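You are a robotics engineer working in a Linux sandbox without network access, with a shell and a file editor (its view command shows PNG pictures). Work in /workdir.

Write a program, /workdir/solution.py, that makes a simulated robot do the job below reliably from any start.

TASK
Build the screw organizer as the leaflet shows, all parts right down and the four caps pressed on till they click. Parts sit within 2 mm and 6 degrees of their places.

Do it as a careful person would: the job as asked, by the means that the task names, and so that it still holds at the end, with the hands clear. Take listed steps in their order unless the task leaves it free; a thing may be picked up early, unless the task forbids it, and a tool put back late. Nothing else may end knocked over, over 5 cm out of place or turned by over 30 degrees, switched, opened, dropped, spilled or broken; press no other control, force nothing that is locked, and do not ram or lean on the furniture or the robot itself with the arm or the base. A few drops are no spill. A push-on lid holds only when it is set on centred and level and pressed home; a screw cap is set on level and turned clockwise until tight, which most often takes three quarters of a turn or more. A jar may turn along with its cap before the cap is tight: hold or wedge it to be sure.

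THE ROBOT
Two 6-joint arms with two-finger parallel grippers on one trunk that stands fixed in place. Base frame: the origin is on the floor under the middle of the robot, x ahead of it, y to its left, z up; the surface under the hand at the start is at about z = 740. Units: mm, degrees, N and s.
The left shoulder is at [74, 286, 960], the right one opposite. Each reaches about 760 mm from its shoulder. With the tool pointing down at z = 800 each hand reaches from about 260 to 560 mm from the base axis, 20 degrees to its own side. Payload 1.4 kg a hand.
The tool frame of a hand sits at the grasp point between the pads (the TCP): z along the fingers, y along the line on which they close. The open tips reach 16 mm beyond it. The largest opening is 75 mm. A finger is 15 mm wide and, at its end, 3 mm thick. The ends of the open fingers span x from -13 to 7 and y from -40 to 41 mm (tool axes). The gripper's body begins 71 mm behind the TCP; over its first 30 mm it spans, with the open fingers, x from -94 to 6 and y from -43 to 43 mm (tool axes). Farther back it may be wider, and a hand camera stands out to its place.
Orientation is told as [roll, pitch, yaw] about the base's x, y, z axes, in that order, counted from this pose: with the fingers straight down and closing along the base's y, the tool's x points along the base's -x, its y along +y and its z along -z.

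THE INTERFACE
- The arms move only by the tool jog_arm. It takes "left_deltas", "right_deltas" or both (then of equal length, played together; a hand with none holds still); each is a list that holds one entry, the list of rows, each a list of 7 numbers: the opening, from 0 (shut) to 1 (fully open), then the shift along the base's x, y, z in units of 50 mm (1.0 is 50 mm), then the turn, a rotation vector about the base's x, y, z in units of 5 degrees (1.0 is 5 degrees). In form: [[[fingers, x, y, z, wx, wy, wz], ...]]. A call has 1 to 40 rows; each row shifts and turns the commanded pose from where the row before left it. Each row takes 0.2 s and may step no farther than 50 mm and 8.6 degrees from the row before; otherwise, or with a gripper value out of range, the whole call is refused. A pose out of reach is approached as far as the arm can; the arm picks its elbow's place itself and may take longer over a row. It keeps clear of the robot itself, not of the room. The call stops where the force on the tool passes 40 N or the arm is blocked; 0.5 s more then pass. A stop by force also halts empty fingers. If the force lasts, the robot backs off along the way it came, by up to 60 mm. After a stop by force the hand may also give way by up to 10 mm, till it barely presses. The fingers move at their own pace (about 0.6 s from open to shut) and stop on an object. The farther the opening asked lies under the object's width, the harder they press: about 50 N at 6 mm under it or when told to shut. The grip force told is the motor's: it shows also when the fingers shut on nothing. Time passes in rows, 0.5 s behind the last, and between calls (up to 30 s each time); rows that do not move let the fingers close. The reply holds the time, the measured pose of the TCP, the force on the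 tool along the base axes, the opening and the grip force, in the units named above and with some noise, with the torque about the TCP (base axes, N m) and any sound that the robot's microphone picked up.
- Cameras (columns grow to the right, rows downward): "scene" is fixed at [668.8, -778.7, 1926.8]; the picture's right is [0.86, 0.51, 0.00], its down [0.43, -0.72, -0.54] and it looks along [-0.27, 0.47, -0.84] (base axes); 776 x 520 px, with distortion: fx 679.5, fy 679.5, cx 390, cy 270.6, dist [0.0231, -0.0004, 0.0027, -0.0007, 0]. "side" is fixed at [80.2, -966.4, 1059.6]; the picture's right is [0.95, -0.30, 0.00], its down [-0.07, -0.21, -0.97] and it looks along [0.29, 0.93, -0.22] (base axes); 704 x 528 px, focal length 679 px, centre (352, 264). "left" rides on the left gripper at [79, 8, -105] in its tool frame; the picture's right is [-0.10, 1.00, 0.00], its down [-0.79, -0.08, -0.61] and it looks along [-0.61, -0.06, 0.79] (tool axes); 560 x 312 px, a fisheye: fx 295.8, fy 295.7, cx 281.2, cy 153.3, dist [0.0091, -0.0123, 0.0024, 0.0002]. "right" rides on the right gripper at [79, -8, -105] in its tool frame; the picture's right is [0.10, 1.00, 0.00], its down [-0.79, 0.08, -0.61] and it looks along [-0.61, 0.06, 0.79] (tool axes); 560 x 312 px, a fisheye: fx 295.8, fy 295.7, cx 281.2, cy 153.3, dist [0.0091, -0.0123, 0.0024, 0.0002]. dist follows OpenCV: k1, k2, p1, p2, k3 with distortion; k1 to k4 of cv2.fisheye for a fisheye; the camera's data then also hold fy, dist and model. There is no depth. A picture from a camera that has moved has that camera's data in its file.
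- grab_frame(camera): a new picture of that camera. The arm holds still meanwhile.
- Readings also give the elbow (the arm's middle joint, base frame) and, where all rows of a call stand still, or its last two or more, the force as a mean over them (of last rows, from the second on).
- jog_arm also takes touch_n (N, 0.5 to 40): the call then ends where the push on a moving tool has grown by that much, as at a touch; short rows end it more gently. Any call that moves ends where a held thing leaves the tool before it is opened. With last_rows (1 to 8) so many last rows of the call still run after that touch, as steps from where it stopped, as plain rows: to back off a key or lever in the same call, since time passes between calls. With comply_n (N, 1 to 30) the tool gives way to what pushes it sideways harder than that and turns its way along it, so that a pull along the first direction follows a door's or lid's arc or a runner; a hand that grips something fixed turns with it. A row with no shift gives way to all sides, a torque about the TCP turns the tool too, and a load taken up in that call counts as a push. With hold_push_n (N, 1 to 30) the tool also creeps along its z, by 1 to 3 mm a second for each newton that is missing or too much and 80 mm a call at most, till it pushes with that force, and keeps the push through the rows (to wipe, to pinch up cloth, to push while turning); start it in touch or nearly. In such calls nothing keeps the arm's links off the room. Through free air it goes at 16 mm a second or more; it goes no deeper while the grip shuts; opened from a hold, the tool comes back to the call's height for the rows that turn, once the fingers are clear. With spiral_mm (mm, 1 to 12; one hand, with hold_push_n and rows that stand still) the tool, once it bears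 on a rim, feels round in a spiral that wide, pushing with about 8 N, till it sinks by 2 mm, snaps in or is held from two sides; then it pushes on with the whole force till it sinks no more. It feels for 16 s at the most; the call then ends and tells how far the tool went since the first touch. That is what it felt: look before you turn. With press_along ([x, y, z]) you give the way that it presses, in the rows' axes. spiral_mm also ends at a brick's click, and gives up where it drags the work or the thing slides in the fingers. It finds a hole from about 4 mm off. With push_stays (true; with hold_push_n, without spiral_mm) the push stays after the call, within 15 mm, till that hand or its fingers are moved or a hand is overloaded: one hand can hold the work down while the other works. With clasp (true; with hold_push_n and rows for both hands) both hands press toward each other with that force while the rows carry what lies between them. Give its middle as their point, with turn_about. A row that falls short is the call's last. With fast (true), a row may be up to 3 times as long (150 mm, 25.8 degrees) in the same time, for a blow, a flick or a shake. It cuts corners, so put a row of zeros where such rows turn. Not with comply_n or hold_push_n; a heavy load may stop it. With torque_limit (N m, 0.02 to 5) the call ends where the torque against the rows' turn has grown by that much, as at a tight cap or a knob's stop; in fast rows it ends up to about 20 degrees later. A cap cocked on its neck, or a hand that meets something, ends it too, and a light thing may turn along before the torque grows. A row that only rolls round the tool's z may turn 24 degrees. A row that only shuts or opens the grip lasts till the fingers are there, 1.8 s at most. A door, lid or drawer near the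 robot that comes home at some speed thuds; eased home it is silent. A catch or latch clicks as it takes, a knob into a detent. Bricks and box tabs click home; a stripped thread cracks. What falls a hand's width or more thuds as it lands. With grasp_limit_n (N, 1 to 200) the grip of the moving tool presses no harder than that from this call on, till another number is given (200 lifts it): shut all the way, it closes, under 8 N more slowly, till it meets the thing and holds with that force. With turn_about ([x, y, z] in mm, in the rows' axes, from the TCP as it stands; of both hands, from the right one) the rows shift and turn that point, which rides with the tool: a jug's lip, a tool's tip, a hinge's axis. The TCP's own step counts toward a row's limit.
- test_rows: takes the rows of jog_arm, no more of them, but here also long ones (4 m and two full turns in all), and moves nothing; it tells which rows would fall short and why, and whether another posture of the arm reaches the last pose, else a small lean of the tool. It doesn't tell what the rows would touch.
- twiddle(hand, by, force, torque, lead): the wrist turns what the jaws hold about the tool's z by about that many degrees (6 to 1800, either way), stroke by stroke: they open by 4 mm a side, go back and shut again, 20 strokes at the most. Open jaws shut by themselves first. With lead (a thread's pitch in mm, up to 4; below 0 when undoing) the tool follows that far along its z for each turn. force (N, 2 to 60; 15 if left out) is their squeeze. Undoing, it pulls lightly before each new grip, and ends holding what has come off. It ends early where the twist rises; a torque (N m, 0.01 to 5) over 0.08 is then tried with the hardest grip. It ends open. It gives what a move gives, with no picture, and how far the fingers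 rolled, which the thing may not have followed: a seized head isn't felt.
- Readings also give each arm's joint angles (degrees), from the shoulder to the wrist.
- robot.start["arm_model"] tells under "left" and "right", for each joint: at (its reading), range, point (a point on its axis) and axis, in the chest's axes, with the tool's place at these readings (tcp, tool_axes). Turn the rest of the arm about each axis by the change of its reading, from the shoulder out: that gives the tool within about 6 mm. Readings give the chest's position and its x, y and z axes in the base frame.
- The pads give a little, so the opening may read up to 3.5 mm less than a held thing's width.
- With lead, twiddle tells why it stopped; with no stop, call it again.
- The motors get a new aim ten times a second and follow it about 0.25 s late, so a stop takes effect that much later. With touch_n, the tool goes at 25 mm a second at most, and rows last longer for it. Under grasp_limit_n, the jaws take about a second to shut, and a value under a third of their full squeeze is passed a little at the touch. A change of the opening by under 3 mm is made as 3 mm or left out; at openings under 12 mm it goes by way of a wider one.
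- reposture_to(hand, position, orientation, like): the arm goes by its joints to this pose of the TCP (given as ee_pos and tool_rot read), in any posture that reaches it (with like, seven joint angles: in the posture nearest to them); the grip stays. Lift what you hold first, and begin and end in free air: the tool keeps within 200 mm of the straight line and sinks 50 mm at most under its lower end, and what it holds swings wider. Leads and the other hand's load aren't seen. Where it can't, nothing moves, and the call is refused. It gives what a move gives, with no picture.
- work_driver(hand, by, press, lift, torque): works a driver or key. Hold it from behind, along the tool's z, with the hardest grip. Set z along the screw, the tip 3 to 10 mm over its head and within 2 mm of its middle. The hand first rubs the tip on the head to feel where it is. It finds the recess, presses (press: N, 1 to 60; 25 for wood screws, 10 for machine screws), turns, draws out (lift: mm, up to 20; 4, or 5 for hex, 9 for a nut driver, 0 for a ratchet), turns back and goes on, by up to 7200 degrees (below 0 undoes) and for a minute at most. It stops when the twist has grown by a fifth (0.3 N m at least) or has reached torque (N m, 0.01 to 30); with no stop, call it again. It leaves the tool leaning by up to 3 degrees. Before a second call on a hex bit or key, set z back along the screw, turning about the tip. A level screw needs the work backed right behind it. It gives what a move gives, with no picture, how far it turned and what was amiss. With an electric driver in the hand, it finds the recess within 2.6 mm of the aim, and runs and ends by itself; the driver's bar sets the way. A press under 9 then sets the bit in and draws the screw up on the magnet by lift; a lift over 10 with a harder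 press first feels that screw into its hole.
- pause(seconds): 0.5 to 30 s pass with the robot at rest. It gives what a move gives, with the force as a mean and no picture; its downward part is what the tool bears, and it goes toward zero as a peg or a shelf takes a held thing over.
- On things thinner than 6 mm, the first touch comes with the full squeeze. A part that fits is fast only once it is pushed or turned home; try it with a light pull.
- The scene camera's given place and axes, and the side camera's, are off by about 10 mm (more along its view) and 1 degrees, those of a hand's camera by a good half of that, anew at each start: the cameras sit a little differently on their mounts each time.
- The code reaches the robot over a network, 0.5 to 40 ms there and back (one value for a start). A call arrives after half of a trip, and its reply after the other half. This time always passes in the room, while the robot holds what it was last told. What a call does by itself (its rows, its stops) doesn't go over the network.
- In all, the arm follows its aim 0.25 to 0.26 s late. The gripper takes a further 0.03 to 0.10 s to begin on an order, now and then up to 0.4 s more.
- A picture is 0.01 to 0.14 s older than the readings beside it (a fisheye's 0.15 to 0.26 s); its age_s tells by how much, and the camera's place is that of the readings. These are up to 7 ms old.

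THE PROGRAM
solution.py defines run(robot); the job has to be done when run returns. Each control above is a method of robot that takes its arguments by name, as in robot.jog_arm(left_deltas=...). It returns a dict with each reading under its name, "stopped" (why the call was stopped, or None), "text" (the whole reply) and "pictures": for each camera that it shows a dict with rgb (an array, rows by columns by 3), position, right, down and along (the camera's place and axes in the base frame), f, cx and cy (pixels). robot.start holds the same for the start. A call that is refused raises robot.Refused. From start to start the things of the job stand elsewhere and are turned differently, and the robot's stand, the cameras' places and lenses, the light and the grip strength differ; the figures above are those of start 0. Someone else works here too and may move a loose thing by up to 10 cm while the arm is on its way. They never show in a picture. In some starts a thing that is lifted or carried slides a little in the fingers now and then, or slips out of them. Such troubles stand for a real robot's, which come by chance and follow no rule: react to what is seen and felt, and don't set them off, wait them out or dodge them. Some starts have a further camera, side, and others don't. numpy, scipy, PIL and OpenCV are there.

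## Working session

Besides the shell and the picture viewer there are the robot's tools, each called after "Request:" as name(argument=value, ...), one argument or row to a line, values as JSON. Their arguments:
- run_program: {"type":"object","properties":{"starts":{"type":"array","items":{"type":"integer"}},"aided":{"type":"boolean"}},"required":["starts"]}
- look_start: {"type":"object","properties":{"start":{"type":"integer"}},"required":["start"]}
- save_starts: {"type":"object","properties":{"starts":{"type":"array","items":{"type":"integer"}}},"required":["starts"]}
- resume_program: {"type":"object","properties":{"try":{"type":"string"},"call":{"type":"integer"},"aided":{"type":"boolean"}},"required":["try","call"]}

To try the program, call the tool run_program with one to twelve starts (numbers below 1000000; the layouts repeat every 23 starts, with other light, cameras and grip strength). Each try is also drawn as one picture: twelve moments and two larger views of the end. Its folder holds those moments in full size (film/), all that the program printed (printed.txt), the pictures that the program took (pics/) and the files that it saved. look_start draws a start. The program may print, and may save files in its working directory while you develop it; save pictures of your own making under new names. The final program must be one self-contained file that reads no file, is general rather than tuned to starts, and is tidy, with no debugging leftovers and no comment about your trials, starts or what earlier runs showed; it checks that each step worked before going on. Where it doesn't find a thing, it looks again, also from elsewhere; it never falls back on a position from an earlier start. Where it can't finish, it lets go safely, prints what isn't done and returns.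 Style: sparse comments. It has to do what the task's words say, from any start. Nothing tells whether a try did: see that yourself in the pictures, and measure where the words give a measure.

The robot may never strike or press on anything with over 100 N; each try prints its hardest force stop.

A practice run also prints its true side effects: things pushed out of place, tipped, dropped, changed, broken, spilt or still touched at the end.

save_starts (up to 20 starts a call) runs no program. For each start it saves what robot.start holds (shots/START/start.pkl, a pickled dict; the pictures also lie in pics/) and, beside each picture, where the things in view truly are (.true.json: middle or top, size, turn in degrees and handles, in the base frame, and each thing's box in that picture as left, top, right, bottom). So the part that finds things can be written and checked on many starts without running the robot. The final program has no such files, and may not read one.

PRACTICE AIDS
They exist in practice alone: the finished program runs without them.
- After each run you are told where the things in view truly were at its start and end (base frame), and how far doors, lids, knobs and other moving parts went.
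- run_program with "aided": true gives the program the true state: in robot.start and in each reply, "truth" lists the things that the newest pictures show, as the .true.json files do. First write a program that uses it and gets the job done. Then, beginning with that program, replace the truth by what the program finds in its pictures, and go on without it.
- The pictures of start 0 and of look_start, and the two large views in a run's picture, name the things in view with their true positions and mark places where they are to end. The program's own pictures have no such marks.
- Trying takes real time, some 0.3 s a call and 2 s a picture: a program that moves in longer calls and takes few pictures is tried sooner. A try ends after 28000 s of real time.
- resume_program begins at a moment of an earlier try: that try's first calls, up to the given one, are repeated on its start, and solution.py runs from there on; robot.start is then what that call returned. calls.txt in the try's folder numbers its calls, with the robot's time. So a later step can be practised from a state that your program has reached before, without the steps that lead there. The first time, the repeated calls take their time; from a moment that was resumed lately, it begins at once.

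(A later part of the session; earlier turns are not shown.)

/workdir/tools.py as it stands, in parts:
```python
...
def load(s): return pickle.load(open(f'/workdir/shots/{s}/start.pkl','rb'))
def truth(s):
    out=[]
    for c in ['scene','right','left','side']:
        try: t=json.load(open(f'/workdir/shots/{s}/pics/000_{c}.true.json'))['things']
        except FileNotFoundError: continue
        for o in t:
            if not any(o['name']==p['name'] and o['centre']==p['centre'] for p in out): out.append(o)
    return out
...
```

```bash
cd /workdir && cat src/c_vision.py
```

```text
# ---------------------------------------------------------------- pictures

ALBEDO = np.array([[180, 176, 170], [84, 96, 86], [200, 176, 128], [165, 95, 58], [128, 86, 66], [25, 25, 26],
                   [130, 125, 120]], float)
# Log red over green, log green over blue and log green of each material, against those of lit pine.
LIT = np.array([[-.07, -.18, .05], [-.16, -.13, -.55], [0, 0, .1], [.29, .16, -.3], [.2, .01, -.6], [-.11, -.24, -1.1]])
SHADED = np.array([[-.04, -.12, -.8], [-.15, -.1, -1.4], [.08, .2, -1], [.42, .42, -1.4], [.3, .18, -1.7], [-.08, -.2, -3]])
TINT_SD = np.array([0.04, 0.06, 0.2])


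def sample(image, pixels):
    pixels = np.asarray(pixels, np.float32)
    flat = pixels.reshape(-1, 2)
    flat = np.vstack([flat, np.zeros((256 - len(flat) % 256, 2), np.float32)]).reshape(-1, 256, 2)
    out = cv2.remap(image, flat, None, cv2.INTER_LINEAR, borderMode=cv2.BORDER_REPLICATE)
    return out.reshape((-1,) + image.shape[2:])[:pixels.size // 2].reshape(pixels.shape[:-1] + image.shape[2:])


class View:
    """A picture with its lens. T is the camera's pose; blockers are the bodies of the robot at that moment."""

    def __init__(self, picture):
        rgb = np.float32(picture['rgb'][..., :3])
        self.size = np.array(rgb.shape[1::-1])
        self.f = np.array([picture['f'], picture.get('fy', picture['f'])], float)
        self.c = np.array([picture['cx'], picture['cy']], float)
        self.fisheye = picture.get('model') == 'fisheye'
        self.k = np.r_[np.asarray(picture.get('dist', []), float), np.zeros(5)][:5]
        self.T = self.told = frame(picture['down'], picture['along'], picture['position'])
        self.blockers = []
        grey = rgb[::4, ::4].mean(2)
        self.smooth = cv2.GaussianBlur(rgb, (0, 0), 0.6) * np.float32(120 / np.percentile(grey, 68))
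        self.cast = np.array([0.13, 0.25, 5.0])

    def _bend(self, xy):
        r2 = (xy ** 2).sum(-1, keepdims=True)
        k = self.k
        if self.fisheye:
            return xy * (1 + r2 * (k[0] + r2 * (k[1] + r2 * (k[2] + r2 * k[3]))))
        r2 = np.minimum(r2, 2.0)
        return xy * (1 + r2 * (k[0] + r2 * (k[1] + r2 * k[4])) + 2 * (xy @ k[[3, 2]])[..., None]) + r2 * k[[3, 2]]

    def project(self, points, T=None):
        p = move(inv(self.T if T is None else T), points)
        if self.fisheye:
            r = norm(p[..., :2], keepdims=True) + 1e-9
            xy = p[..., :2] / r * np.minimum(np.arctan2(r, p[..., 2:]), 1.5)
        else:
            xy = p[..., :2] / np.maximum(p[..., 2:], 1e-3)
        return self._bend(xy) * self.f + self.c

    def rays(self, pixels):
        goal = (pixels - self.c) / self.f
        xy = goal.copy()
        for _ in range(4):
            xy += goal - self._bend(xy)
        if self.fisheye:
            r = norm(xy, keepdims=True) + 1e-9
            d = np.concatenate([xy / r * np.sin(r), np.cos(r)], -1)
        else:
            d = unit(np.concatenate([xy, np.ones_like(xy[..., :1])], -1))
        return d @ self.T[:3, :3].T

    def shows(self, pixels, margin=2):
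        return ((pixels >= margin) & (pixels <= self.size - 1 - margin)).all(-1)

    @property
    def eye(self):
        return self.T[:3, 3]

    def hits(self, bodies, pixels):
        return Hits(list(bodies) + self.blockers, self.eye, self.rays(pixels))

    def tint(self, pixels):
        r, g, b = np.moveaxis(np.log(sample(self.smooth, pixels) + 4), -1, 0)
        return np.stack([r - g, g - b, g], -1) - self.cast

    def tune(self, bodies):
        """Takes the colour cast and exposure from the upward faces of what is known to be in view."""
        pixels = grid(*[np.arange(4, n, 10) for n in self.size])
        hits = self.hits(bodies, pixels)
        ok = (hits.material <= PINE) & (hits.normal[:, 2] > 0.9) & ~hits.recess
        if ok.sum() > 15:
            self.cast = self.cast + np.median(self.tint(pixels[ok]) - LIT[hits.material[ok]], 0) + [0, 0, 0.1]

    def odds(self, pixels):
        """How well the colour at each pixel fits each material."""
        tint = np.float32(self.tint(pixels) / TINT_SD)
        fits = np.full(tint.shape[:-1] + (UNKNOWN + 1,), 0.005, np.float32)
        for m, (lit, way) in enumerate(zip(np.float32(LIT / TINT_SD), np.float32((SHADED - LIT) / TINT_SD))):
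            off = tint - lit
            off -= np.clip(off @ way / (way @ way), 0, 1)[..., None] * way
            fits[..., m] = (1 + (off * off).sum(-1) / 6) ** -4
        return fits / fits.sum(-1, keepdims=True)


# ---------------------------------------------------------------- fitting models to picture edges

class Outline:
    """The visible edges of some bodies in one view, each point with the picture's edges found across it."""

    def __init__(self, view, bodies, others, pivot, reach, spacing):
        points, ways, ranks, owner, soft = [], [], [], [], []
        for k, body in enumerate(bodies):
            p, w, r, s = body.solid.edges
            near = max(norm(move(body.T, body.solid.centre) - view.eye) - body.solid.radius, 60)
            i = r < view.f[0] / near / spacing * 1.3
            points.append(move(body.T, p[i]))
            ways.append(w[i] @ body.T[:3, :3].T)
            ranks.append(r[i])
            soft.append(s[i])
            owner.append(np.full(i.sum(), k))
        P, ways, owner, soft = np.vstack(points), np.vstack(ways), np.concatenate(owner), np.concatenate(soft)
        u = view.project(P)
        along = view.project(P + ways * 0.1) - u
        keep = view.shows(u, 4) & (np.concatenate(ranks) < norm(along) * 10 / spacing)
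        P, u, along, owner, soft = P[keep], u[keep], unit(along[keep]), owner[keep], soft[keep]
        n = along[:, ::-1] * [1, -1]
        hits = view.hits(list(bodies) + list(others), np.vstack([u - 0.4 * n, u + 0.4 * n]))
        up = hits.normal[:, 2]
        light = (0.68 + np.where(up > 0, 0.32, 0.25) * up) * np.where(hits.recess, 0.62, 1)
        colour, material, depth, body, normal = (a.reshape((2, len(P)) + a.shape[1:]) for a in (
            ALBEDO[hits.material] * light[:, None], hits.material, hits.depth, hits.body, hits.normal))
        distance = norm(P - view.eye)
        slack = 0.5 + 5 * distance / view.f[0]
        own = (abs(depth - distance) < slack) & (body == owner)
        black = bodies[0].solid.adds[0].material == BLACK
        keep = own.any(0) & (depth > distance - slack).all(0) & ((material == BLACK).sum(0) == black)
        keep &= ~(own.all(0) & (soft | ((normal[0] * normal[1]).sum(1) > 0.9) & (colour[0] == colour[1]).all(1)))
        self.points, self.pixels, self.normals = P[keep], u[keep], n[keep]
        self.material, self.contrast = material[:, keep], (colour[1] - colour[0])[keep]
        self.sure = black | (norm(self.contrast) > 25) & (self.material != UNKNOWN).all(0)
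        slope = np.stack([((view.project(self.points + 0.1 * a) - self.pixels) * self.normals).sum(1) * 10
                          for a in (X, Y, Z)], 1)
        self.J = np.hstack([slope, np.cross(self.points - pivot, slope)])
        self._search(view, reach)

    def _search(self, view, reach):
        s = np.arange(-reach - 2, reach + 2.01, 0.5)
        u, n = self.pixels[:, None], self.normals[:, None]
        line = u + s[:, None] * n
        profile = sum(sample(view.smooth, line + k * n[..., ::-1] * [1, -1]) for k in (-1.2, 0, 1.2)) / 3
        step = profile[:, 3:] - profile[:, :-3]
        s = (s[3:] + s[:-3]) / 2
        r = np.where(self.sure[:, None], np.einsum('nsc,nc->ns', step, np.float32(unit(self.contrast))), norm(step))
        peak = (r[:, 1:-1] > r[:, :-2]) & (r[:, 1:-1] >= r[:, 2:]) & view.shows(line[:, 2:-3], 2)
        strength = np.where(peak, r[:, 1:-1], 0)
        best = np.argsort(-strength, 1)[:, :2 + int(reach) // 5]
        rows = np.arange(len(r))[:, None]
        a, b, c = r[rows, best], r[rows, best + 1], r[rows, best + 2]
        self.offset = s[best + 1] + np.clip(0.25 * (a - c) / np.minimum(a - 2 * b + c, -1e-6), -0.5, 0.5)
        strength = strength[rows, best]
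        self.weight = np.clip((strength - 4) / (5 + 0.15 * norm(self.contrast)[:, None]), 0, 1)
        self.weight *= np.where(self.sure, 1, 0.5)[:, None] * np.sqrt(np.maximum(strength, 0) / np.maximum(strength[:, :1], 1))
        for material, k in zip(self.material, (-2.2, 2.2)):
            odds = view.odds(u + (self.offset[..., None] + k) * n)[rows[:, 0], :, material]
            self.weight *= np.where(material[:, None] == UNKNOWN, 1, np.minimum(0.3 + 3 * odds, 1))

    def match(self, d, sigma):
        """For a model shift d: each point's nearest picture edge and how far it is trusted."""
        w = self.weight * np.exp(-0.5 * ((self.offset - (self.J @ d)[:, None]) / sigma) ** 2)
        total = w.sum(1)
        return (w * self.offset).sum(1) / (total + 1e-9), total / (total + 0.12)

    def support(self, ds, sigma):
        moved = np.float32(self.J @ ds.T)
        best = np.zeros_like(moved)
        for o, w in zip(np.float32(self.offset.T), np.float32(self.weight.T)):
            np.maximum(best, w[:, None] * np.maximum(1 - ((moved - o[:, None]) / (2 * sigma)) ** 2, 0), out=best)
        return best.sum(0)


def settle(outlines, prior, cov, sigmas, d):
    """Robust least squares for one pose change; returns it with the information from the edges."""
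    pull = np.linalg.inv(cov)
    for sigma in sigmas:
        H, g = np.zeros((6, 6)), np.zeros(6)
        for o in outlines:
            target, w = o.match(d, sigma)
            w = w / (sigma ** 2 * max(1, len(w) / 200))
            H += o.J.T @ (o.J * w[:, None])
            g += o.J.T @ (w * target)
        d = np.linalg.solve(H + pull, g + pull @ prior)
    return d, H


class Fit:
    """A pose refined from the prior (T, cov). outline(T, reach) gives the edges; each stage is a reach in pixels."""

    def __init__(self, T, cov, outline, stages, tries=0):
        prior = T
        if tries:
            T = nudge(T, self._rough(outline(T, stages[0]), cov, stages[0], tries))
            stages = stages[1:]
        for reach in stages:
            outlines = outline(T, reach)
            fine = max(reach / 10, 0.6)
            d, self.information = settle(outlines, gap(prior, T), cov,
                                         [*np.geomspace(max(reach / 2.5, 0.8), fine, 6), fine, fine], np.zeros(6))
            T = nudge(T, d)
        self.T = T
        self.cov = np.linalg.inv(self.information + np.linalg.inv(cov))
        found = np.concatenate([o.match(d, 0.8)[1] for o in outlines])
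        sure = np.concatenate([o.sure for o in outlines])
        self.count, self.quality = sure.sum(), found[sure].sum() / (sure.sum() + 5)
        self.score = (found - np.where(sure, 0.45, 0.3)).sum()

    @staticmethod
    def _rough(outlines, cov, reach, tries):
        sigma = max(reach / 11, 1)
        ds = RANDOM.normal(size=(tries, 6)) @ np.linalg.cholesky(cov).T
        ds = ds[np.argsort(-sum(o.support(ds, sigma) for o in outlines))[:2 + tries // 200]]
        ds = np.array([settle(outlines, np.zeros(6), cov, sigma * np.geomspace(1.5, 0.5, 7), d)[0] for d in ds])
        return ds[np.argmax(sum(o.support(ds, sigma / 2) for o in outlines))]


def fit_camera(view, cov, bodies, others, stages, tries=0):
    def outline(T, reach):
        view.T = T
        o = Outline(view, bodies, others, view.eye, reach, 3 + reach / 5)
        o.J = -o.J
        return [o]

    fit = Fit(view.T, cov, outline, stages, tries)
    view.T = fit.T
    return fit


def fit_part(solid, T, cov, views, others, stages, tries=0):
    def outline(T, reach):
        return [Outline(view, [Body(solid, T)], others, T[:3, 3], reach, 2 + reach / 8) for view in views]

    return Fit(T, cov, outline, stages, tries)
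```

```bash
cd /workdir && cat src/d_arm.py; cat tools.py
```

```text
# ---------------------------------------------------------------- arm kinematics

SHOULDER, UPPER, FORE, KINK, WRIST = 20.0, 264.0, 252.2, 13.76 * DEG, 74.0
TCP_IN_WRIST = np.array([44.0, 0, 166.2])
TABLE_HEIGHT = 740


class Chain:
    """Six joints: swing, shoulder, elbow, wrist pitch, wrist lean and tool roll (radians, robot's base frame)."""

    def __init__(self, model, chest, side):
        self.root = np.array([*np.add(model['point'][0], chest)[:2], model['point'][1][2] + chest[2]])
        self.sign, self.zero = np.array([side, 1, 1, 1, side, side]), np.array([0, 0, 0, 0, 90, 0])
        ends = (np.delete(np.array(model['range']), 2, 0).T - self.zero) * self.sign * DEG
        self.low, self.high = ends.min(0), ends.max(0)
        self.low[4], self.high[4] = -84 * DEG, 84 * DEG

    def links(self, q, stretch=np.zeros(6)):
        """Frames of the upper arm, the forearm, the wrist and the tool."""
        a, b, c, d, e, f = np.moveaxis(np.asarray(q) / DEG, -1, 0)
        upper = pose(self.root) @ turn(Z, a) @ shift(X, SHOULDER + stretch[..., 0]) @ turn(Y, b)
        fore = upper @ shift(Z, UPPER + stretch[..., 1]) @ turn(Y, c - KINK / DEG)
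        wrist = fore @ shift(Z, FORE + stretch[..., 2]) @ turn(Y, d + KINK / DEG) @ pose(WRIST * Z + stretch[..., 3:])
        return upper, fore, wrist, wrist @ turn(X, e) @ turn(Z, f) @ pose(TCP_IN_WRIST)

    def tool(self, q):
        return self.links(q)[3]

    def solve(self, T):
        R = T[..., :3, :3]
        w = T[..., :3, 3] - R @ TCP_IN_WRIST - self.root
        swing = np.arctan2(w[..., 1], w[..., 0])
        c, s = np.cos(swing)[..., None], np.sin(swing)[..., None]
        out, across, up = c * R[..., 0, :] + s * R[..., 1, :], c * R[..., 1, :] - s * R[..., 0, :], R[..., 2, :]
        pitch = np.arctan2(out[..., 2], up[..., 2]) % (2 * np.pi)
        r, z = norm(w[..., :2]) - SHOULDER - WRIST * np.sin(pitch), w[..., 2] - WRIST * np.cos(pitch)
        bend = np.arccos(np.clip((r * r + z * z - UPPER ** 2 - FORE ** 2) / (2 * UPPER * FORE), -1, 1))
        shoulder = np.arctan2(r, z) - np.arctan2(FORE * np.sin(bend), UPPER + FORE * np.cos(bend))
        return np.stack([swing, shoulder, bend + KINK, pitch - shoulder - bend - KINK,
                         -np.arcsin(np.clip(across[..., 2], -1, 1)), np.arctan2(across[..., 0], across[..., 1])], -1)

    def room(self, q):
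        """Degrees left to the nearest joint limit or to a nearly straight elbow."""
        return np.minimum(np.minimum(q - self.low, self.high - q).min(-1), (q[..., 2] - KINK - 10 * DEG) / 2) / DEG

    @staticmethod
    def load(q):
        """About what gravity puts on each joint, in N m."""
        pitch = q[..., 1:4].sum(-1)
        wrist = np.sin(pitch) * (1.05 + 0.71 * np.cos(q[..., 4]))
        elbow = wrist + 5.7 * np.sin(q[..., 1] + q[..., 2] - KINK)
        none = np.zeros_like(pitch)
        return np.stack([none, elbow + 9.45 * np.sin(q[..., 1]), elbow, wrist, 0.71 * np.sin(q[..., 4]) * np.cos(pitch), none], -1)


def read_pose(reply, hand):
    T = pose(reply[hand + '_ee_pos'])
    T[:3, :3] = Rotation.from_euler('xyz', reply[hand + '_tool_rot'], degrees=True).as_matrix() * [-1, 1, -1]
    return T


class Calibration:
    """A Kalman filter for all that sets the true arm off from its readings, fed by its own camera.

    The rows of x: the stand, joint zeros, sag, play taken up by gravity, link lengths, the camera's mount,
    and joint errors that hold only near the present posture.
    """

    def __init__(self, chain, mount):
        self.chain, self.nominal_mount = chain, mount
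        self.kit = pose([450, 0, TABLE_HEIGHT])
        lengths, angles = np.ones(6), np.full(6, DEG)
        both = np.r_[lengths[:3], angles[:3]]
        self.x = np.array([both * [0, 0, 0, 0, -.6, 0], 0 * angles, angles * [0, .055, .025, .08, .02, 0],
                           angles * [0, 0, 0, .16, .14, 0], 0 * lengths, 0 * both, 0 * angles])
        self.sd = np.array([both * [20, 20, 3, .4, .6, 1.2], angles * [.01, .7, .7, 2.2, 2.2, 2.6],
                            angles * [0, .03, .03, .08, .06, 0], angles * [0, 0, 0, .08, .08, 0], lengths,
                            both * [6, 6, 7, .6, .6, .7], angles * [.04, .03, .03, .08, .1, .06]])
        self.P = np.diag(self.sd.ravel() ** 2)

    def _offsets(self, q, x):
        load = self.chain.load(q)
        return x[..., 1, :] + x[..., 2, :] * load + x[..., 3, :] * np.tanh(5 * load) + x[..., 6, :]

    def _stand(self, x):
        root = pose(self.chain.root)
        return inv(self.kit) @ nudge(root, x[..., 0, :]) @ inv(root)

    def links(self, q, x=None):
        x = self.x if x is None else x
        stand = self._stand(x)
        return [stand @ T for T in self.chain.links(q + self._offsets(q, x), x[..., 4, :])]

    def tool(self, q):
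        return self.links(q)[3]

    def mount(self, x=None):
        return nudge(self.nominal_mount, (self.x if x is None else x)[..., 5, :])

    def rough(self, T):
        """Joint angles for tool poses, good to a millimetre or two."""
        q = self.chain.solve(inv(self._stand(self.x)) @ T)
        return q - self._offsets(q, self.x)

    def solve(self, T):
        aim, q = T, self.rough(T)
        for _ in range(3):
            aim = nudge(aim, gap(T, self.tool(q)))
            q = self.rough(aim)
        return q

    def predict(self, measure):
        """A pose as a function of the state: its value, covariance and Jacobian."""
        steps = np.maximum(self.sd.ravel(), 1e-6) * 1e-3
        poses = measure(self.x + np.vstack([0 * steps, np.diag(steps)]).reshape(-1, *self.x.shape))
        J = (gap(poses[1:], poses[0]) / steps[:, None]).T
        cov = J @ self.P @ J.T
        return poses[0], cov + np.diag(np.diag(cov)) * 0.05 ** 2 + spread(0.12, 0.02), J

    def update(self, T, cov, J, fit):
        pull = np.linalg.inv(cov)
        gain = self.P @ J.T @ pull
        self.x = self.x + (gain @ gap(fit.T, T)).reshape(self.x.shape)
        self.P = self.P - gain @ (cov - fit.cov) @ gain.T
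        self.P = (self.P + self.P.T) / 2

    def drift(self, travel):
        keep = np.ones_like(self.x)
        keep[6] = 0.9 * np.exp(-abs(travel) / (8 * DEG))
        self.x = self.x * keep
        keep = keep.ravel()
        self.P = self.P * np.outer(keep, keep) + np.diag((1 - keep ** 2) * self.sd.ravel() ** 2)


# ---------------------------------------------------------------- driving one arm

PLAY = np.array([.18, .07, .035, .05, .1, .08]) * DEG
FRICTION = np.array([.42, .2, .9, .78, .78, .75]) * DEG
FRICTION_PER_LOAD = np.array([0, .115, 0, 0, 0, 0]) * DEG
LAG = np.array([.06, .06, .06, .18, .14, .14])
STIFFNESS = np.array([80, 80, 80, 10, 10, 10])
ROW_S, ROW_MM, ROW_DEG = 0.2, 48, 8.3


class Arm:
    """Joint-space control through jog_arm, with the aim set past the joints' friction and play.

    read is what the motors tell, q the links' angles behind the play, aim what was commanded, and way the
    direction in which each joint last moved.
    """

    def __init__(self, robot, hand):
        start = robot.start
        self.robot, self.hand, self.side = robot, hand, 1 if hand == 'left' else -1
        self.chain = Chain(start['arm_model'][hand], start['chest position'], -self.side)
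        self.lens = View(start['pictures'][hand])
        self.model = Calibration(self.chain, inv(read_pose(start, hand)) @ self.lens.told)
        self.read = self.chain.solve(read_pose(start, hand))
        self.q, self.aim, self.way = self.read.copy(), self.read.copy(), np.zeros(6)
        self.usual = np.tile([0, .2, .12, .05, 0, 0], (2, 1)) * DEG
        self.local = np.zeros((2, 6))
        self.opening = self.asked = start[hand + '_opening']
        self.part = self.grip = self.width = self.other = None
        self.text, self.stopped = '', None

    @property
    def tool(self):
        return self.model.tool(self.q)

    def bodies(self):
        links = self.model.links(self.q)
        return gripper(links[3], self.opening, FINGER_SEEN) + [Body(s, T) for s, T in zip(LINKS, links)]

    def points(self, q, opening):
        """Points on the fingers, on the rest of the hand with the wrist, and on the arm, at postures q."""
        upper, fore, wrist, tool = self.model.links(q)
        return (move(tool, finger_points(opening)),
                np.concatenate([move(tool, PALM.skin(16)), move(wrist, LINKS[2].skin(24))], -2),
                np.concatenate([move(upper, LINKS[0].skin(36)), move(fore, LINKS[1].skin(36))], -2))

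    def jacobian(self):
        poses = self.model.tool(self.q + np.vstack([np.zeros(6), np.eye(6) * 1e-4]))
        return gap(poses[1:], poses[0]).T / 1e-4

    def take(self, read, path=()):
        """Takes a new reading, reached by way of the given motor angles."""
        before = self.q
        for row in [*path, read]:
            self.q = np.clip(self.q, row - PLAY, row + PLAY)
        self.read = read
        if len(path):
            self.model.drift(self.q - before)
        if self.part is not None:
            self.part.T = self.tool @ self.grip

    def _band(self, q):
        return FRICTION + FRICTION_PER_LOAD * abs(self.chain.load(q))

    def _lead(self, q, way):
        """How far the aim must lie beyond the motor's angle for a joint to arrive at q going that way."""
        side, joints = (way > 0).astype(int), np.arange(6)
        near = np.exp(-abs(q - self.q) / (3 * DEG))
        return way * self._band(q) + self.usual[side, joints] + near * self.local[side, joints]

    def _learn(self, before, asked):
        side, joints = (self.way > 0).astype(int), np.arange(6)
        moved = (self.read - before) * self.way
        lead = self.aim - self.read - self.way * self._band(self.read)
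        self.local *= np.exp(-abs(moved) / (3 * DEG))
        self.usual[side, joints] += np.where(moved > 1.5 * DEG, 0.15, 0) * (lead - self.usual[side, joints])
        lead += self.way * np.where(moved < 0.25 * np.minimum(asked, 0.2 * DEG), 0.05 * DEG, 0)
        self.local[side, joints] = np.where(asked > 0, lead - self.usual[side, joints], self.local[side, joints])

    def send(self, aims, **options):
        """Commands a list of joint aims, one to a row, splitting rows that are too long."""
        rows, last = [], self.aim
        for aim in aims:
            mm, degrees = apart(self.chain.tool(aim), self.chain.tool(last))
            n = int(max(mm / ROW_MM, degrees / ROW_DEG)) + 1
            rows += list(last + np.outer(np.arange(1, n + 1) / n, aim - last))
            last = aim
        self.text, self.stopped = '', None
        for k in range(0, len(rows), 40):
            poses = self.chain.tool(np.array([self.aim] + rows[k:k + 40]))
            steps = gap(poses[1:], poses[:-1]) / np.repeat([50, 5 * DEG], 3)
            deltas = [[[float(self.asked / FULL_OPEN), *step] for step in steps.tolist()]]
            reply = self.robot.jog_arm(**{self.hand + '_deltas': deltas}, **options)
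            self.aim = rows[k:k + 40][-1]
            self.text += reply['text']
            self.opening = reply[self.hand + '_opening']
            if reply['stopped'] or 'short' in reply['text']:
                self.stopped = reply['stopped'] or 'fell short'
                reply = self._resume(reply)
                break
        self.other.opening = reply[self.other.hand + '_opening']
        self.other.take(self.other.chain.solve(read_pose(reply, self.other.hand)))
        return self.chain.solve(read_pose(reply, self.hand))

    def _resume(self, reply):
        """After a stop the robot's aim is no longer the one that was sent: it is set to where the hand is."""
        self.aim, self.way = self.chain.solve(read_pose(reply, self.hand)), np.zeros(6)
        try:
            return self.robot.reposture_to(hand=self.hand, position=list(map(float, reply[self.hand + '_ee_pos'])),
                                           orientation=list(map(float, reply[self.hand + '_tool_rot'])))
        except self.robot.Refused:
            return reply

    def follow(self, path, hold=1, free=True, force=(0, 0, 0), **options):
        """Moves the links along joint angles, one to a row. With force, the aim also presses the tool that way."""
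        path = np.asarray(path)
        steps = np.diff(np.vstack([self.q, path]), axis=0)
        ways, way = [], self.way
        for step in steps:
            way = np.where(abs(step) > 1e-5, np.sign(step), way)
            ways.append(way)
        ways = np.array(ways)
        idle = abs(path - self.q).max(0) <= 1e-5
        motors = np.where(idle, self.read, path + ways * PLAY)
        press = self.jacobian()[:3].T @ force / 1000 / STIFFNESS
        aims = motors + self._lead(path, ways) + press + LAG / ROW_S * np.vstack([steps[1:] + steps[:-1], 0 * steps[:1]]) / 2
        ready = self.q + ways[0] * PLAY + self._lead(self.q, ways[0]) - ways[0] * 0.1 * DEG
        aims = np.vstack([ready] * int((ways[0] != self.way).any()) + [aims] + [aims[-1]] * hold)
        aims = np.clip(np.where(idle & (not np.any(force)), self.aim, aims), self.chain.low + 0.01, self.chain.high - 0.01)
        before = self.read
        read = self.send(aims, **options)
        if not self.stopped:
            self.way = ways[-1]
        planned = motors[-1] - before
        whole = (abs(motors - before).max(0) > DEG) & (not self.stopped) & free
        self.take(read, np.where(whole, motors + read - motors[-1], read))
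        if free and not self.stopped:
            self._learn(before, np.where(idle, 0, abs(planned)))
        return not self.stopped

    def travel(self, waypoints, hold=1, **options):
        """A smooth move through joint waypoints."""
        dense = interpolate([self.q, *waypoints], 1.0)
        tool = self.chain.tool(dense)
        mm, degrees = apart(tool[1:], tool[:-1])
        rows = np.r_[0, np.cumsum(np.max([mm / 40, degrees / 7.5, abs(np.diff(dense, axis=0)).max(1) / (9 * DEG)], 0))]
        return self.follow(resample(dense, rows, ease(int(rows[-1] + 2.5)) * rows[-1]), hold, **options)

    def line(self, T, speed=50, hold=1, **options):
        """A straight move of the tool to the pose T."""
        d = gap(T, self.tool)
        n = int(max(norm(d[:3]) / speed, norm(d[3:]) / DEG / 15) / ROW_S + 2.5)
        return self.follow(self.model.solve(nudge(self.tool, np.outer(ease(n), d))), hold, **options)

    def trim(self, T, points, tolerance, tries=5):
        """Small corrections until the points, given in the tool's frame, lie where the pose T has them."""
        for attempt in range(tries + 1):
            tool, J = self.tool, self.jacobian()
            here = move(tool, points)
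            error = move(T, points) - here
            if norm(error).max() < tolerance or attempt == tries or self.stopped and attempt:
                return norm(error).max()
            A = J[:3] + np.cross(J[3:].T, (here - tool[:3, 3])[:, None]).transpose(0, 2, 1)
            A = np.vstack([A.reshape(-1, 6) / np.sqrt(len(points)), 12 * J[3:]])
            b = np.r_[error.ravel() / np.sqrt(len(points)), 12 * gap(T, tool)[3:]]
            options = []
            for use in grid(*[(0, 1)] * 6)[1:]:
                step = np.linalg.solve((A * use).T @ (A * use) + np.eye(6), (A * use).T @ b)
                doubt = norm(A.T) * use * np.where(np.sign(step) == self.way, 0.02, 0.05) * DEG
                options.append((norm(A @ step - b) ** 2 + doubt @ doubt, step))
            self.follow([self.q + min(options, key=lambda option: option[0])[1]], 2)

    def set_fingers(self, opening, rows=2):
        self.asked = float(np.clip(opening, 0, FULL_OPEN))
        self.take(self.send([self.aim] * rows))


def ease(n):
    """Fractions of a move at the ends of n rows, slow at the start and slower at the end."""
    speed = np.minimum(np.minimum((np.arange(n) + 1) / 2, (np.arange(n, 0, -1) - 0.4) / 2.6), 1)
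    return np.cumsum(speed) / speed.sum()


def resample(path, marks, at):
    return np.stack([np.interp(at, marks, column) for column in np.transpose(path)], 1)


def interpolate(waypoints, degrees):
    lengths = abs(np.diff(waypoints, axis=0)).max(1) / DEG + 1e-6
    marks = np.r_[0, np.cumsum(lengths)]
    return resample(waypoints, marks, np.union1d(np.arange(0, marks[-1], degrees), marks))
import pickle, json, numpy as np, cv2
def load(s): return pickle.load(open(f'/workdir/shots/{s}/start.pkl','rb'))
def truth(s):
    out=[]
    for c in ['scene','right','left','side']:
        try: t=json.load(open(f'/workdir/shots/{s}/pics/000_{c}.true.json'))['things']
        except FileNotFoundError: continue
        for o in t:
            if not any(o['name']==p['name'] and o['centre']==p['centre'] for p in out): out.append(o)
    return out
def save(name,rgb): cv2.imwrite('/workdir/v/'+name+'.png',np.ascontiguousarray(rgb[...,::-1]))
def zoom(rgb,x0,y0,x1,y1,k): return cv2.resize(rgb[y0:y1,x0:x1],None,fx=k,fy=k,interpolation=cv2.INTER_CUBIC)
```

View /workdir/start0/pics/000_scene.png

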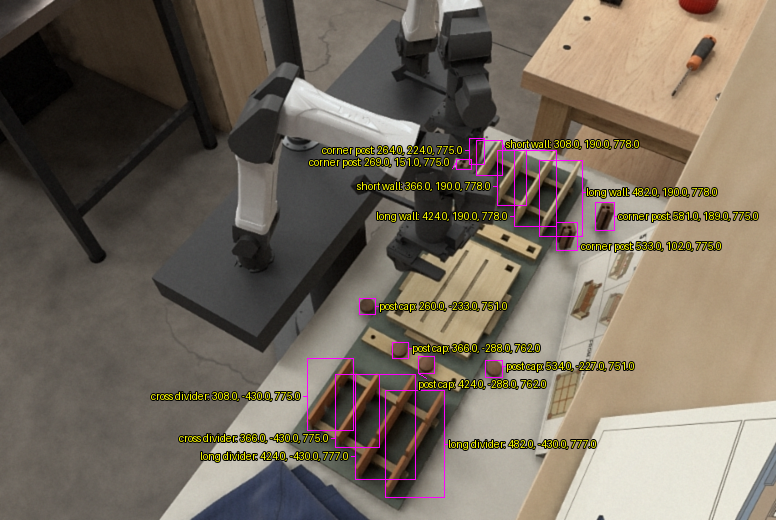

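```bash
cd /workdir && ls start0 start0/pics runs shots/0 shots/0/pics; cat exp1.py; cat runs/006_start3/calls.txt | head -20; python -c "
from tools import *
import json
for o in truth(0): print(json.dumps(o))
s=load(0); print(s.keys()); print(s['arm_model']['left']); print({k:v for k,v in s['pictures']['left'].items() if k!='rgb'})
print(s['text'])
"
```

```text
runs:
003_start6
004_start0
005_start14
005_start32
005_start9
006_start12
006_start21
006_start3
006_start9

shots/0:
pics
start.pkl

shots/0/pics:
000_left.json
000_left.png
000_left.true.json
000_right.json
000_right.png
000_right.true.json
000_scene.json
000_scene.png
000_scene.true.json
000_side.json
000_side.png
000_side.true.json

start0:
pics

start0/pics:
000_left.json
000_left.png
000_right.json
000_right.png
000_scene.json
000_scene.png
000_side.json
000_side.png
import pickle
def run(robot):
    S=robot.start; log=[]; H=('left','right')
    ch={h:Chain(S['arm_model'][h],S['chest position'],-1 if h=='left' else 1) for h in H}
    cmd={h:read_pose(S,h) for h in H}; q={h:ch[h].solve(cmd[h])[0] for h in H}
    tr=np.array([o['centre'] for o in S['truth'] if 'wall' in o['name'] or 'divider' in o['name']]) if isinstance(S['truth'],list) else None
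    kit=np.array([*(np.round(tr.mean(0)[:2]/5)*5),0])
    def go(goal,g,hold,nmin=1):
        n=nmin
        while True:
            P={h:ch[h].tool(q[h]+np.linspace(0,1,n+1)[:,None]*(goal[h]-q[h])) for h in H}
            D={h:gap(P[h][1:],P[h][:-1]) for h in H}
            if all(norm(D[h][:,:3]).max()<42 and norm(D[h][:,3:]).max()<8.2*DEG for h in H): break
            n+=1
        rows={h+'_deltas':[[[g,*map(float,np.r_[d[:3]/50,d[3:]/DEG/5])] for d in D[h]]+[[g,0,0,0,0,0,0]]*hold] for h in H}
        r=robot.jog_arm(**rows); q.update(goal); log.append(('move',dict(q),{k:v for k,v in r.items() if k!='truth'}))
        if r['stopped'] or 'short' in r['text']: print(r['text'][:300])
    def look():
        for h in H:
            r=robot.grab_frame(camera=h); log.append(('pic',h,r['pictures'][h]))
    rng=np.random.default_rng(int(abs(S['left_ee_pos'][1])*10))
    for k in range(9):
        goal={}
        for h,s in zip(H,(1,-1)):
            while True:
                T=pose(kit+[rng.uniform(-130,110),s*rng.uniform(190,300),rng.uniform(880,930)])@turn(Y,rng.uniform(-30,3))@turn(X,rng.uniform(-25,25))@turn(Z,rng.uniform(-100,100))@pose(w=[0,np.pi,0])
                a,room=ch[h].solve(T)
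                if room>6*DEG and s*(move(T,np.array([90,0,-120.]))[1]-kit[1])>120 and s*(move(T,np.array([-130,0,-160.]))[1]-kit[1])>110 and abs(a-q[h]).max()<150*DEG: break
            goal[h]=a
        g=[1,.6,.3,0][k%4]
        go(goal,g,1)
        u=rng.choice([-1,1],6)*np.array([1.5,2,2.5,3,3,3])*DEG
        go({h:goal[h]-u for h in H},g,0,2)
        go({h:goal[h]+u for h in H},g,3,5); look()
        go({h:goal[h]-u for h in H},g,3,5)
        if k%2==0: look()
    pickle.dump((S,kit,log),open('log.pkl','wb'))
1 2.8 s jog_arm
2 3.7 s jog_arm
3 5.8 s jog_arm
4 5.8 s grab_frame
5 5.9 s grab_frame
6 8.0 s jog_arm
7 8.0 s grab_frame
8 8.1 s grab_frame
9 10.0 s jog_arm
10 10.9 s jog_arm
11 13.0 s jog_arm
12 13.1 s grab_frame
13 13.1 s grab_frame
14 15.2 s jog_arm
15 17.4 s jog_arm
16 18.3 s jog_arm
17 20.4 s jog_arm
18 20.4 s grab_frame
19 20.5 s grab_frame
20 22.6 s jog_arm
{"name": "corner post", "centre": [269.0, 151.0, 775.0], "size": [24.0, 24.0, 70.0], "yaw": -178.0, "tilt": 0, "foot_top_z": [740.0, 810.0], "box": [456, 159, 471, 169]}
{"name": "corner post", "centre": [264.0, 224.0, 775.0], "size": [24.0, 24.0, 70.0], "yaw": 8.0, "tilt": 0, "foot_top_z": [740.0, 810.0], "box": [469, 138, 484, 164]}
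{"name": "corner post", "centre": [533.0, 102.0, 775.0], "size": [24.0, 24.0, 70.0], "yaw": -143.0, "tilt": 0, "foot_top_z": [740.0, 810.0], "box": [556, 222, 577, 250]}
{"name": "corner post", "centre": [581.0, 189.0, 775.0], "size": [24.0, 24.0, 70.0], "yaw": -156.0, "tilt": 0, "foot_top_z": [740.0, 810.0], "box": [595, 202, 614, 230]}
{"name": "long wall", "centre": [482.0, 190.0, 778.0], "size": [187.0, 6.0, 57.0], "yaw": -90.0, "tilt": 0, "foot_top_z": [749.0, 806.0], "box": [539, 160, 582, 236]}
{"name": "long wall", "centre": [424.0, 190.0, 778.0], "size": [187.0, 6.0, 57.0], "yaw": -90.0, "tilt": 0, "foot_top_z": [749.0, 806.0], "box": [514, 150, 556, 226]}
{"name": "short wall", "centre": [366.0, 190.0, 778.0], "size": [127.0, 6.0, 57.0], "yaw": -90.0, "tilt": 0, "foot_top_z": [749.0, 806.0], "box": [497, 150, 526, 205]}
{"name": "short wall", "centre": [308.0, 190.0, 778.0], "size": [127.0, 6.0, 57.0], "yaw": -90.0, "tilt": 0, "foot_top_z": [749.0, 806.0], "box": [476, 140, 502, 175]}
{"name": "long divider", "centre": [424.0, -430.0, 777.0], "size": [191.0, 6.0, 56.0], "yaw": -90.0, "tilt": 0, "foot_top_z": [749.0, 805.0], "box": [355, 374, 415, 479]}
{"name": "cross divider", "centre": [308.0, -430.0, 775.0], "size": [131.0, 6.0, 52.0], "yaw": -90.0, "tilt": 0, "foot_top_z": [749.0, 801.0], "box": [307, 358, 353, 430]}
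{"name": "long divider", "centre": [482.0, -430.0, 777.0], "size": [191.0, 6.0, 56.0], "yaw": -90.0, "tilt": 0, "foot_top_z": [749.0, 805.0], "box": [385, 390, 444, 497]}
{"name": "cross divider", "centre": [366.0, -430.0, 775.0], "size": [131.0, 6.0, 52.0], "yaw": -90.0, "tilt": 0, "foot_top_z": [749.0, 801.0], "box": [335, 374, 379, 447]}
{"name": "post cap", "centre": [260.0, -233.0, 751.0], "size": [30.0, 30.0, 22.0], "yaw": -48.0, "tilt": 0, "foot_top_z": [740.0, 762.0], "box": [359, 298, 375, 314]}
{"name": "post cap", "centre": [366.0, -288.0, 762.0], "size": [30.0, 30.0, 22.0], "yaw": -90.0, "tilt": 0, "foot_top_z": [751.0, 773.0], "box": [392, 342, 408, 358]}
{"name": "post cap", "centre": [424.0, -288.0, 762.0], "size": [30.0, 30.0, 22.0], "yaw": -90.0, "tilt": 0, "foot_top_z": [751.0, 773.0], "box": [418, 356, 434, 373]}
{"name": "post cap", "centre": [534.0, -227.0, 751.0], "size": [30.0, 30.0, 22.0], "yaw": 121.0, "tilt": 0, "foot_top_z": [740.0, 762.0], "box": [485, 360, 502, 377]}
dict_keys(['stopped', 'text', 'time_s', 'left_ee_pos', 'left_tool_rot', 'left_ft_force', 'left_ft_torque', 'left_opening', 'left_gripper_force', 'left_joint angles', 'left_elbow', 'right_ee_pos', 'right_tool_rot', 'right_ft_force', 'right_ft_torque', 'right_opening', 'right_gripper_force', 'right_joint angles', 'right_elbow', 'chest position', 'chest axes', 'pictures', 'arm_model'])
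{'at': [45.45, 18.89, 0.0, 85.36, 75.9, 90.67, 44.65], 'range': [[-148.0, 173.0], [-88.0, 118.0], [0.0, 0.0], [2.0, 175.0], [-88.0, 88.0], [2.0, 178.0], [-118.0, 118.0]], 'point': [[60.0, 300.0, -40.9], [74.0, 285.7, 0.0], [74.0, 285.7, 0.0], [134.0, 224.8, 249.8], [310.9, 45.1, 247.6], [338.5, 17.1, 173.5], [311.0, 45.6, 138.3]], 'axis': [[0.0, 0.0, -1.0], [0.7126, 0.7016, 0.0], [0.0, 0.0, 0.0], [0.7126, 0.7016, 0.0], [0.7126, 0.7016, 0.0], [0.7016, -0.7126, -0.0026], [-0.0065, -0.01, 0.9999]], 'slides': [False, False, False, False, False, False, False], 'tcp': [267.9, 47.5, 7.1], 'tool_axes': [[-0.9999, 0.014, -0.0063], [0.0139, 0.9999, 0.0101], [0.0065, 0.01, -0.9999]]}
{'position': array([ 187.1,   55.7, 1071. ]), 'right': array([0.1127, 0.9936, 0.0112]), 'down': array([ 0.7822, -0.0956,  0.6157]), 'along': array([ 0.6128, -0.0607, -0.7879]), 'f': 295.8, 'cx': 281.2, 'cy': 153.3, 'fy': 295.7, 'dist': array([ 0.0091, -0.0123,  0.0024,  0.0002]), 'model': 'fisheye', 'age_s': 0.192}
time_s: 0.0
left_ee_pos: [267.8, 47.3, 967.2]
left_tool_rot: [0.6, -0.4, -0.8]
left_ft_force: [0.4, 0.0, 0.8]
left_ft_torque: [0.05, 0.01, -0.02]
left_opening: 75.0
left_gripper_force: 0.1
left_joint angles: [45.4, 18.9, 0.0, 85.4, 75.9, 90.7, 44.6]
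left_elbow: [134.0, 225.1, 1210.0]
right_ee_pos: [337.8, -201.8, 965.7]
right_tool_rot: [0.8, 0.2, 0.4]
right_ft_force: [0.3, 0.0, 0.3]
right_ft_torque: [0.06, -0.01, 0.02]
right_opening: 75.0
right_gripper_force: 0.1
right_joint angles: [16.7, 14.1, 0.0, 92.0, 73.8, 89.2, 16.2]
right_elbow: [141.1, -275.9, 1216.0]
chest position: [-0.1, -0.1, 960.0]
chest axes: [[1.0, -0.0004, 0.0], [0.0004, 1.0, 0.0], [0.0, 0.0, 1.0]]
```

```bash
cd /workdir && cat dev0.py | head -60; cat t_rect.py; cat kitpar.py | head -30; ls old old/src0; nproc; free -m
```

```text
import time,glob
from tools import *
for f in ['old/src0/a_geom.py','old/src0/c_edges.py','kitpar.py']: exec(open(f).read())
TABLE_Z=740.;TABLE_TOP=np.array([[-190,-900],[400,440]])
def kitc(s):
    t=truth(s); w=[o['centre'] for o in t if 'wall' in o['name'] or 'divider' in o['name']]
    return np.round(np.mean(w,0)[:2]/5)*5
def mk(p,c):
    v=View(p); v.T=pose([-c[0],-c[1],0])@v.told; v.blockers=[]; v.odds=None
    im=v.rgb.astype(np.float32); v.smooth=cv2.GaussianBlur(im,(0,0),0.6)*(120/np.median(im.mean(2)[im.mean(2)>60])); return v
def camfit(v,B,stages,cov=spread(15,3)):
    def outl(T,reach):
        v.T=T; o=Outline(v,B,[],v.eye,reach,3+reach/5); o.J=-o.J; return [o]
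    v.T,H,q=fit(v.T,cov,outl,stages); return q
def overlay(v,B,k=2,others=[]):
    o=Outline(v,B,others,v.eye,2,1.5); im=cv2.resize(v.rgb,None,fx=k,fy=k,interpolation=cv2.INTER_CUBIC)
    t,w=o.match(np.zeros(6),0.8)
    for u,ww in zip(o.pixels,w):
        cv2.circle(im,tuple(np.round(((u+.5)*k-.5)*16).astype(int)),8,(0,255,0) if ww>.5 else (255,0,255),-1,cv2.LINE_AA,4)
    return im
def rp(f):
    p=json.load(open(f[:-4]+'.json')); p['rgb']=cv2.imread(f)[...,::-1].copy(); return p
exec(open('src/a_geom.py').read())
from tools import *
def kitc(s):
    t=truth(s); w=[o['centre'] for o in t if 'wall' in o['name'] or 'divider' in o['name']]
    return np.round(np.mean(w,0)[:2]/5)*5
# manual PnP on start-0 pictures using true panel corners
d=load(0); v=View(d['pictures']['side']); c=kitc(0); print(c)
v.T=pose([-c[0],-c[1],0])@v.told
from scipy.optimize import least_squares
z=lambda x,y:(220+(x+.5)/3-.5,230+(y+.5)/3-.5)
P=[((305-395,-430-65.5+120,801),z(668,634)),((311-395,-430-65.5+120,801),z(686,630)),((305-395,-430-65.5+120,749),z(666,806)),((305-395,-430+65.5+120,801),z(499,460)),
((485-395,-430-95.5+120,805),z(1295,570)),((479-395,-430-95.5+120,749),z(1265,752)),((479-395,-430+95.5+120,805),z(912,359)),((479-395,190+93.5+120,806),z(396,55)),((305-395,190+63.5+120,806),z(139,83))]
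p3=np.array([p[0] for p in P],float);p2=np.array([p[1] for p in P])
r=least_squares(lambda x:(v.project(p3,nudge(v.T,x))-p2).ravel(),np.zeros(6));print(r.x,r.fun.round(1));v.T=nudge(v.T,r.x)
def tri(top,bot,zb):
    b=v.on_level(z(*bot),zb); d=v.rays(np.array(z(*top))); t=norm(b[:2]-v.eye[:2])/norm(d[:2]); return b.round(1),(v.eye+d*t).round(1)
for n,a,b,zb in [('base',(387,423),(390,462),749),('capholder',(401,510),(403,534),749),('postholder',(198,251),(199,277),749),('rail',(625,765),(627,803),749),('stop',(311,392),(312,407),749),('mat',(1373,752),(1372,778),740)]: print(n,tri(a,b,zb))
for n,a,zz in [('base',(245,259),767),('base',(785,373),767),('hole',(413,400),767),('hole',(730,361),767),('hole',(287,264),767),('groove',(524,382),767),('groove',(624,371),767),('groove',(384,259),767),('caph',(376,481),761),('rail',(606,737),765),('rail',(651,761),765),('rail',(475,575),765),('rail',(1181,656),765),('stop',(255,321),757),('stop',(504,433),757),('stop',(690,410),757),('mat',(1373,752),749)]: print(n,v.on_level(z(*a),zz).round(1))
PAR=dict(mx=115,my=415,mz=749,bx=87,by=117,bz=765,hx=70,hy=100,hh=7.5,hd=11,gx=22.3,gw=3.5,gl=96,gd=4,
 sx=100,sxl=48,sy=129,syl=40,sz=756,sgap=0.5,phx=103,phw=15,phz=761,phh=7.6,chx=103,chw=12,chz=761,chr=4.4,hold=168,rx=99,ry=55,rw=6,rz=761,rgap=3.7,ry2=55,
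 lwl=93.5,swl=63.5,wt=3,wh=57,ldl=95.5,cdl=65.5,ldh=56,cdh=52,nx=32.3,nw=3.5,nd=26,cnx=22.3,cnw=3.5,cnd=26,rack=310)
def build(q):
    g=type('G',(),q); B=[]
    B.append(Body(Solid(box((-g.mx,g.mx),(-g.my,g.my),(740,g.mz),MAT))))
    B.append(Body(Solid(box((-g.bx,g.bx),(-g.by,g.by),(g.mz,g.bz),PINE),
      *[box(around(a*g.hx,g.hh),around(b*g.hy,g.hh),(g.bz-g.hd,g.bz),PINE,True) for a in(1,-1) for b in (1,-1)],
      *[box(around(a*g.gx,g.gw),(-g.gl,g.gl),(g.bz-g.gd,g.bz),PINE,True) for a in (1,-1)])))
    for a in (1,-1):
        B.append(Body(Solid(box((a*(g.bx+g.sgap),a*g.sx),(-g.sxl,g.sxl),(g.mz,g.sz),PINE))))
        B.append(Body(Solid(box((-g.syl,g.syl),(a*(g.by+g.sgap),a*g.sy),(g.mz,g.sz),PINE))))
    xs=(-87,-29,29,87)
    B.append(Body(Solid(box((-g.phx,g.phx),around(g.hold,g.phw),(g.mz,g.phz),PINE),*[box(around(x,g.phh),around(g.hold,g.phh),(g.mz,g.phz),PINE,True) for x in xs])))
    B.append(Body(Solid(box((-g.chx,g.chx),around(-g.hold,g.chw),(g.mz,g.chz),PINE),*[rod(x,-g.hold,g.chr,(g.mz,g.chz),PINE,True) for x in xs])))
    for r,ry in ((g.rack,g.ry2),(-g.rack,g.ry)):
        for a in (1,-1):
            B.append(Body(Solid(box((-g.rx,g.rx),around(r+a*ry,g.rw),(g.mz,g.rz),PINE),*[box(around(x,g.rgap),around(r+a*ry,g.rw),(g.mz,g.rz),PINE,True) for x in xs])))
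    for x in xs:
        l=g.lwl if x>0 else g.swl
        B.append(Body(Solid(box(around(x,g.wt),around(g.rack,l),(g.mz,g.mz+g.wh),PINE))))
        if x>0: B.append(Body(Solid(box(around(x,g.wt),around(-g.rack,g.ldl),(g.mz,g.mz+g.ldh),CHERRY),*[box(around(x,g.wt),around(-g.rack+a*g.nx,g.nw),(g.mz+g.ldh-g.nd,g.mz+g.ldh),CHERRY,True) for a in (1,-1)])))
        else: B.append(Body(Solid(box(around(x,g.wt),around(-g.rack,g.cdl),(g.mz,g.mz+g.cdh),CHERRY),*[box(around(x,g.wt),around(-g.rack+a*g.cnx,g.cnw),(g.mz,g.mz+g.cnd),CHERRY,True) for a in (1,-1)])))
    return B
PAR.update(mx=114.7,my=415,bx=87.8,by=117.8,bz=766.8,hh=7.45,hd=13,gx=22.5,gw=3.8,gl=96.5,gd=4,sx=100,sxl=49.2,sy=130,syl=39.3,sz=756.2,sgap=2.1,phx=103.7,phw=17.8,phz=761.8,phh=8.1,chx=103.7,chw=15,chz=759,chr=4.5,rx=99.8,ry=54,rw=6.8,rz=762.8,rgap=4.2,ry2=45,nx=33.2,nw=3.85,nd=26.5,cnx=22.5,cnw=3.9,cnd=27)
old:
src0

old/src0:
a_geom.py
c_edges.py
d_kin.py
2
               total        used        free      shared  buff/cache   available
Mem:            3984         341        3490          13         372        3643
Swap:              0           0           0
```

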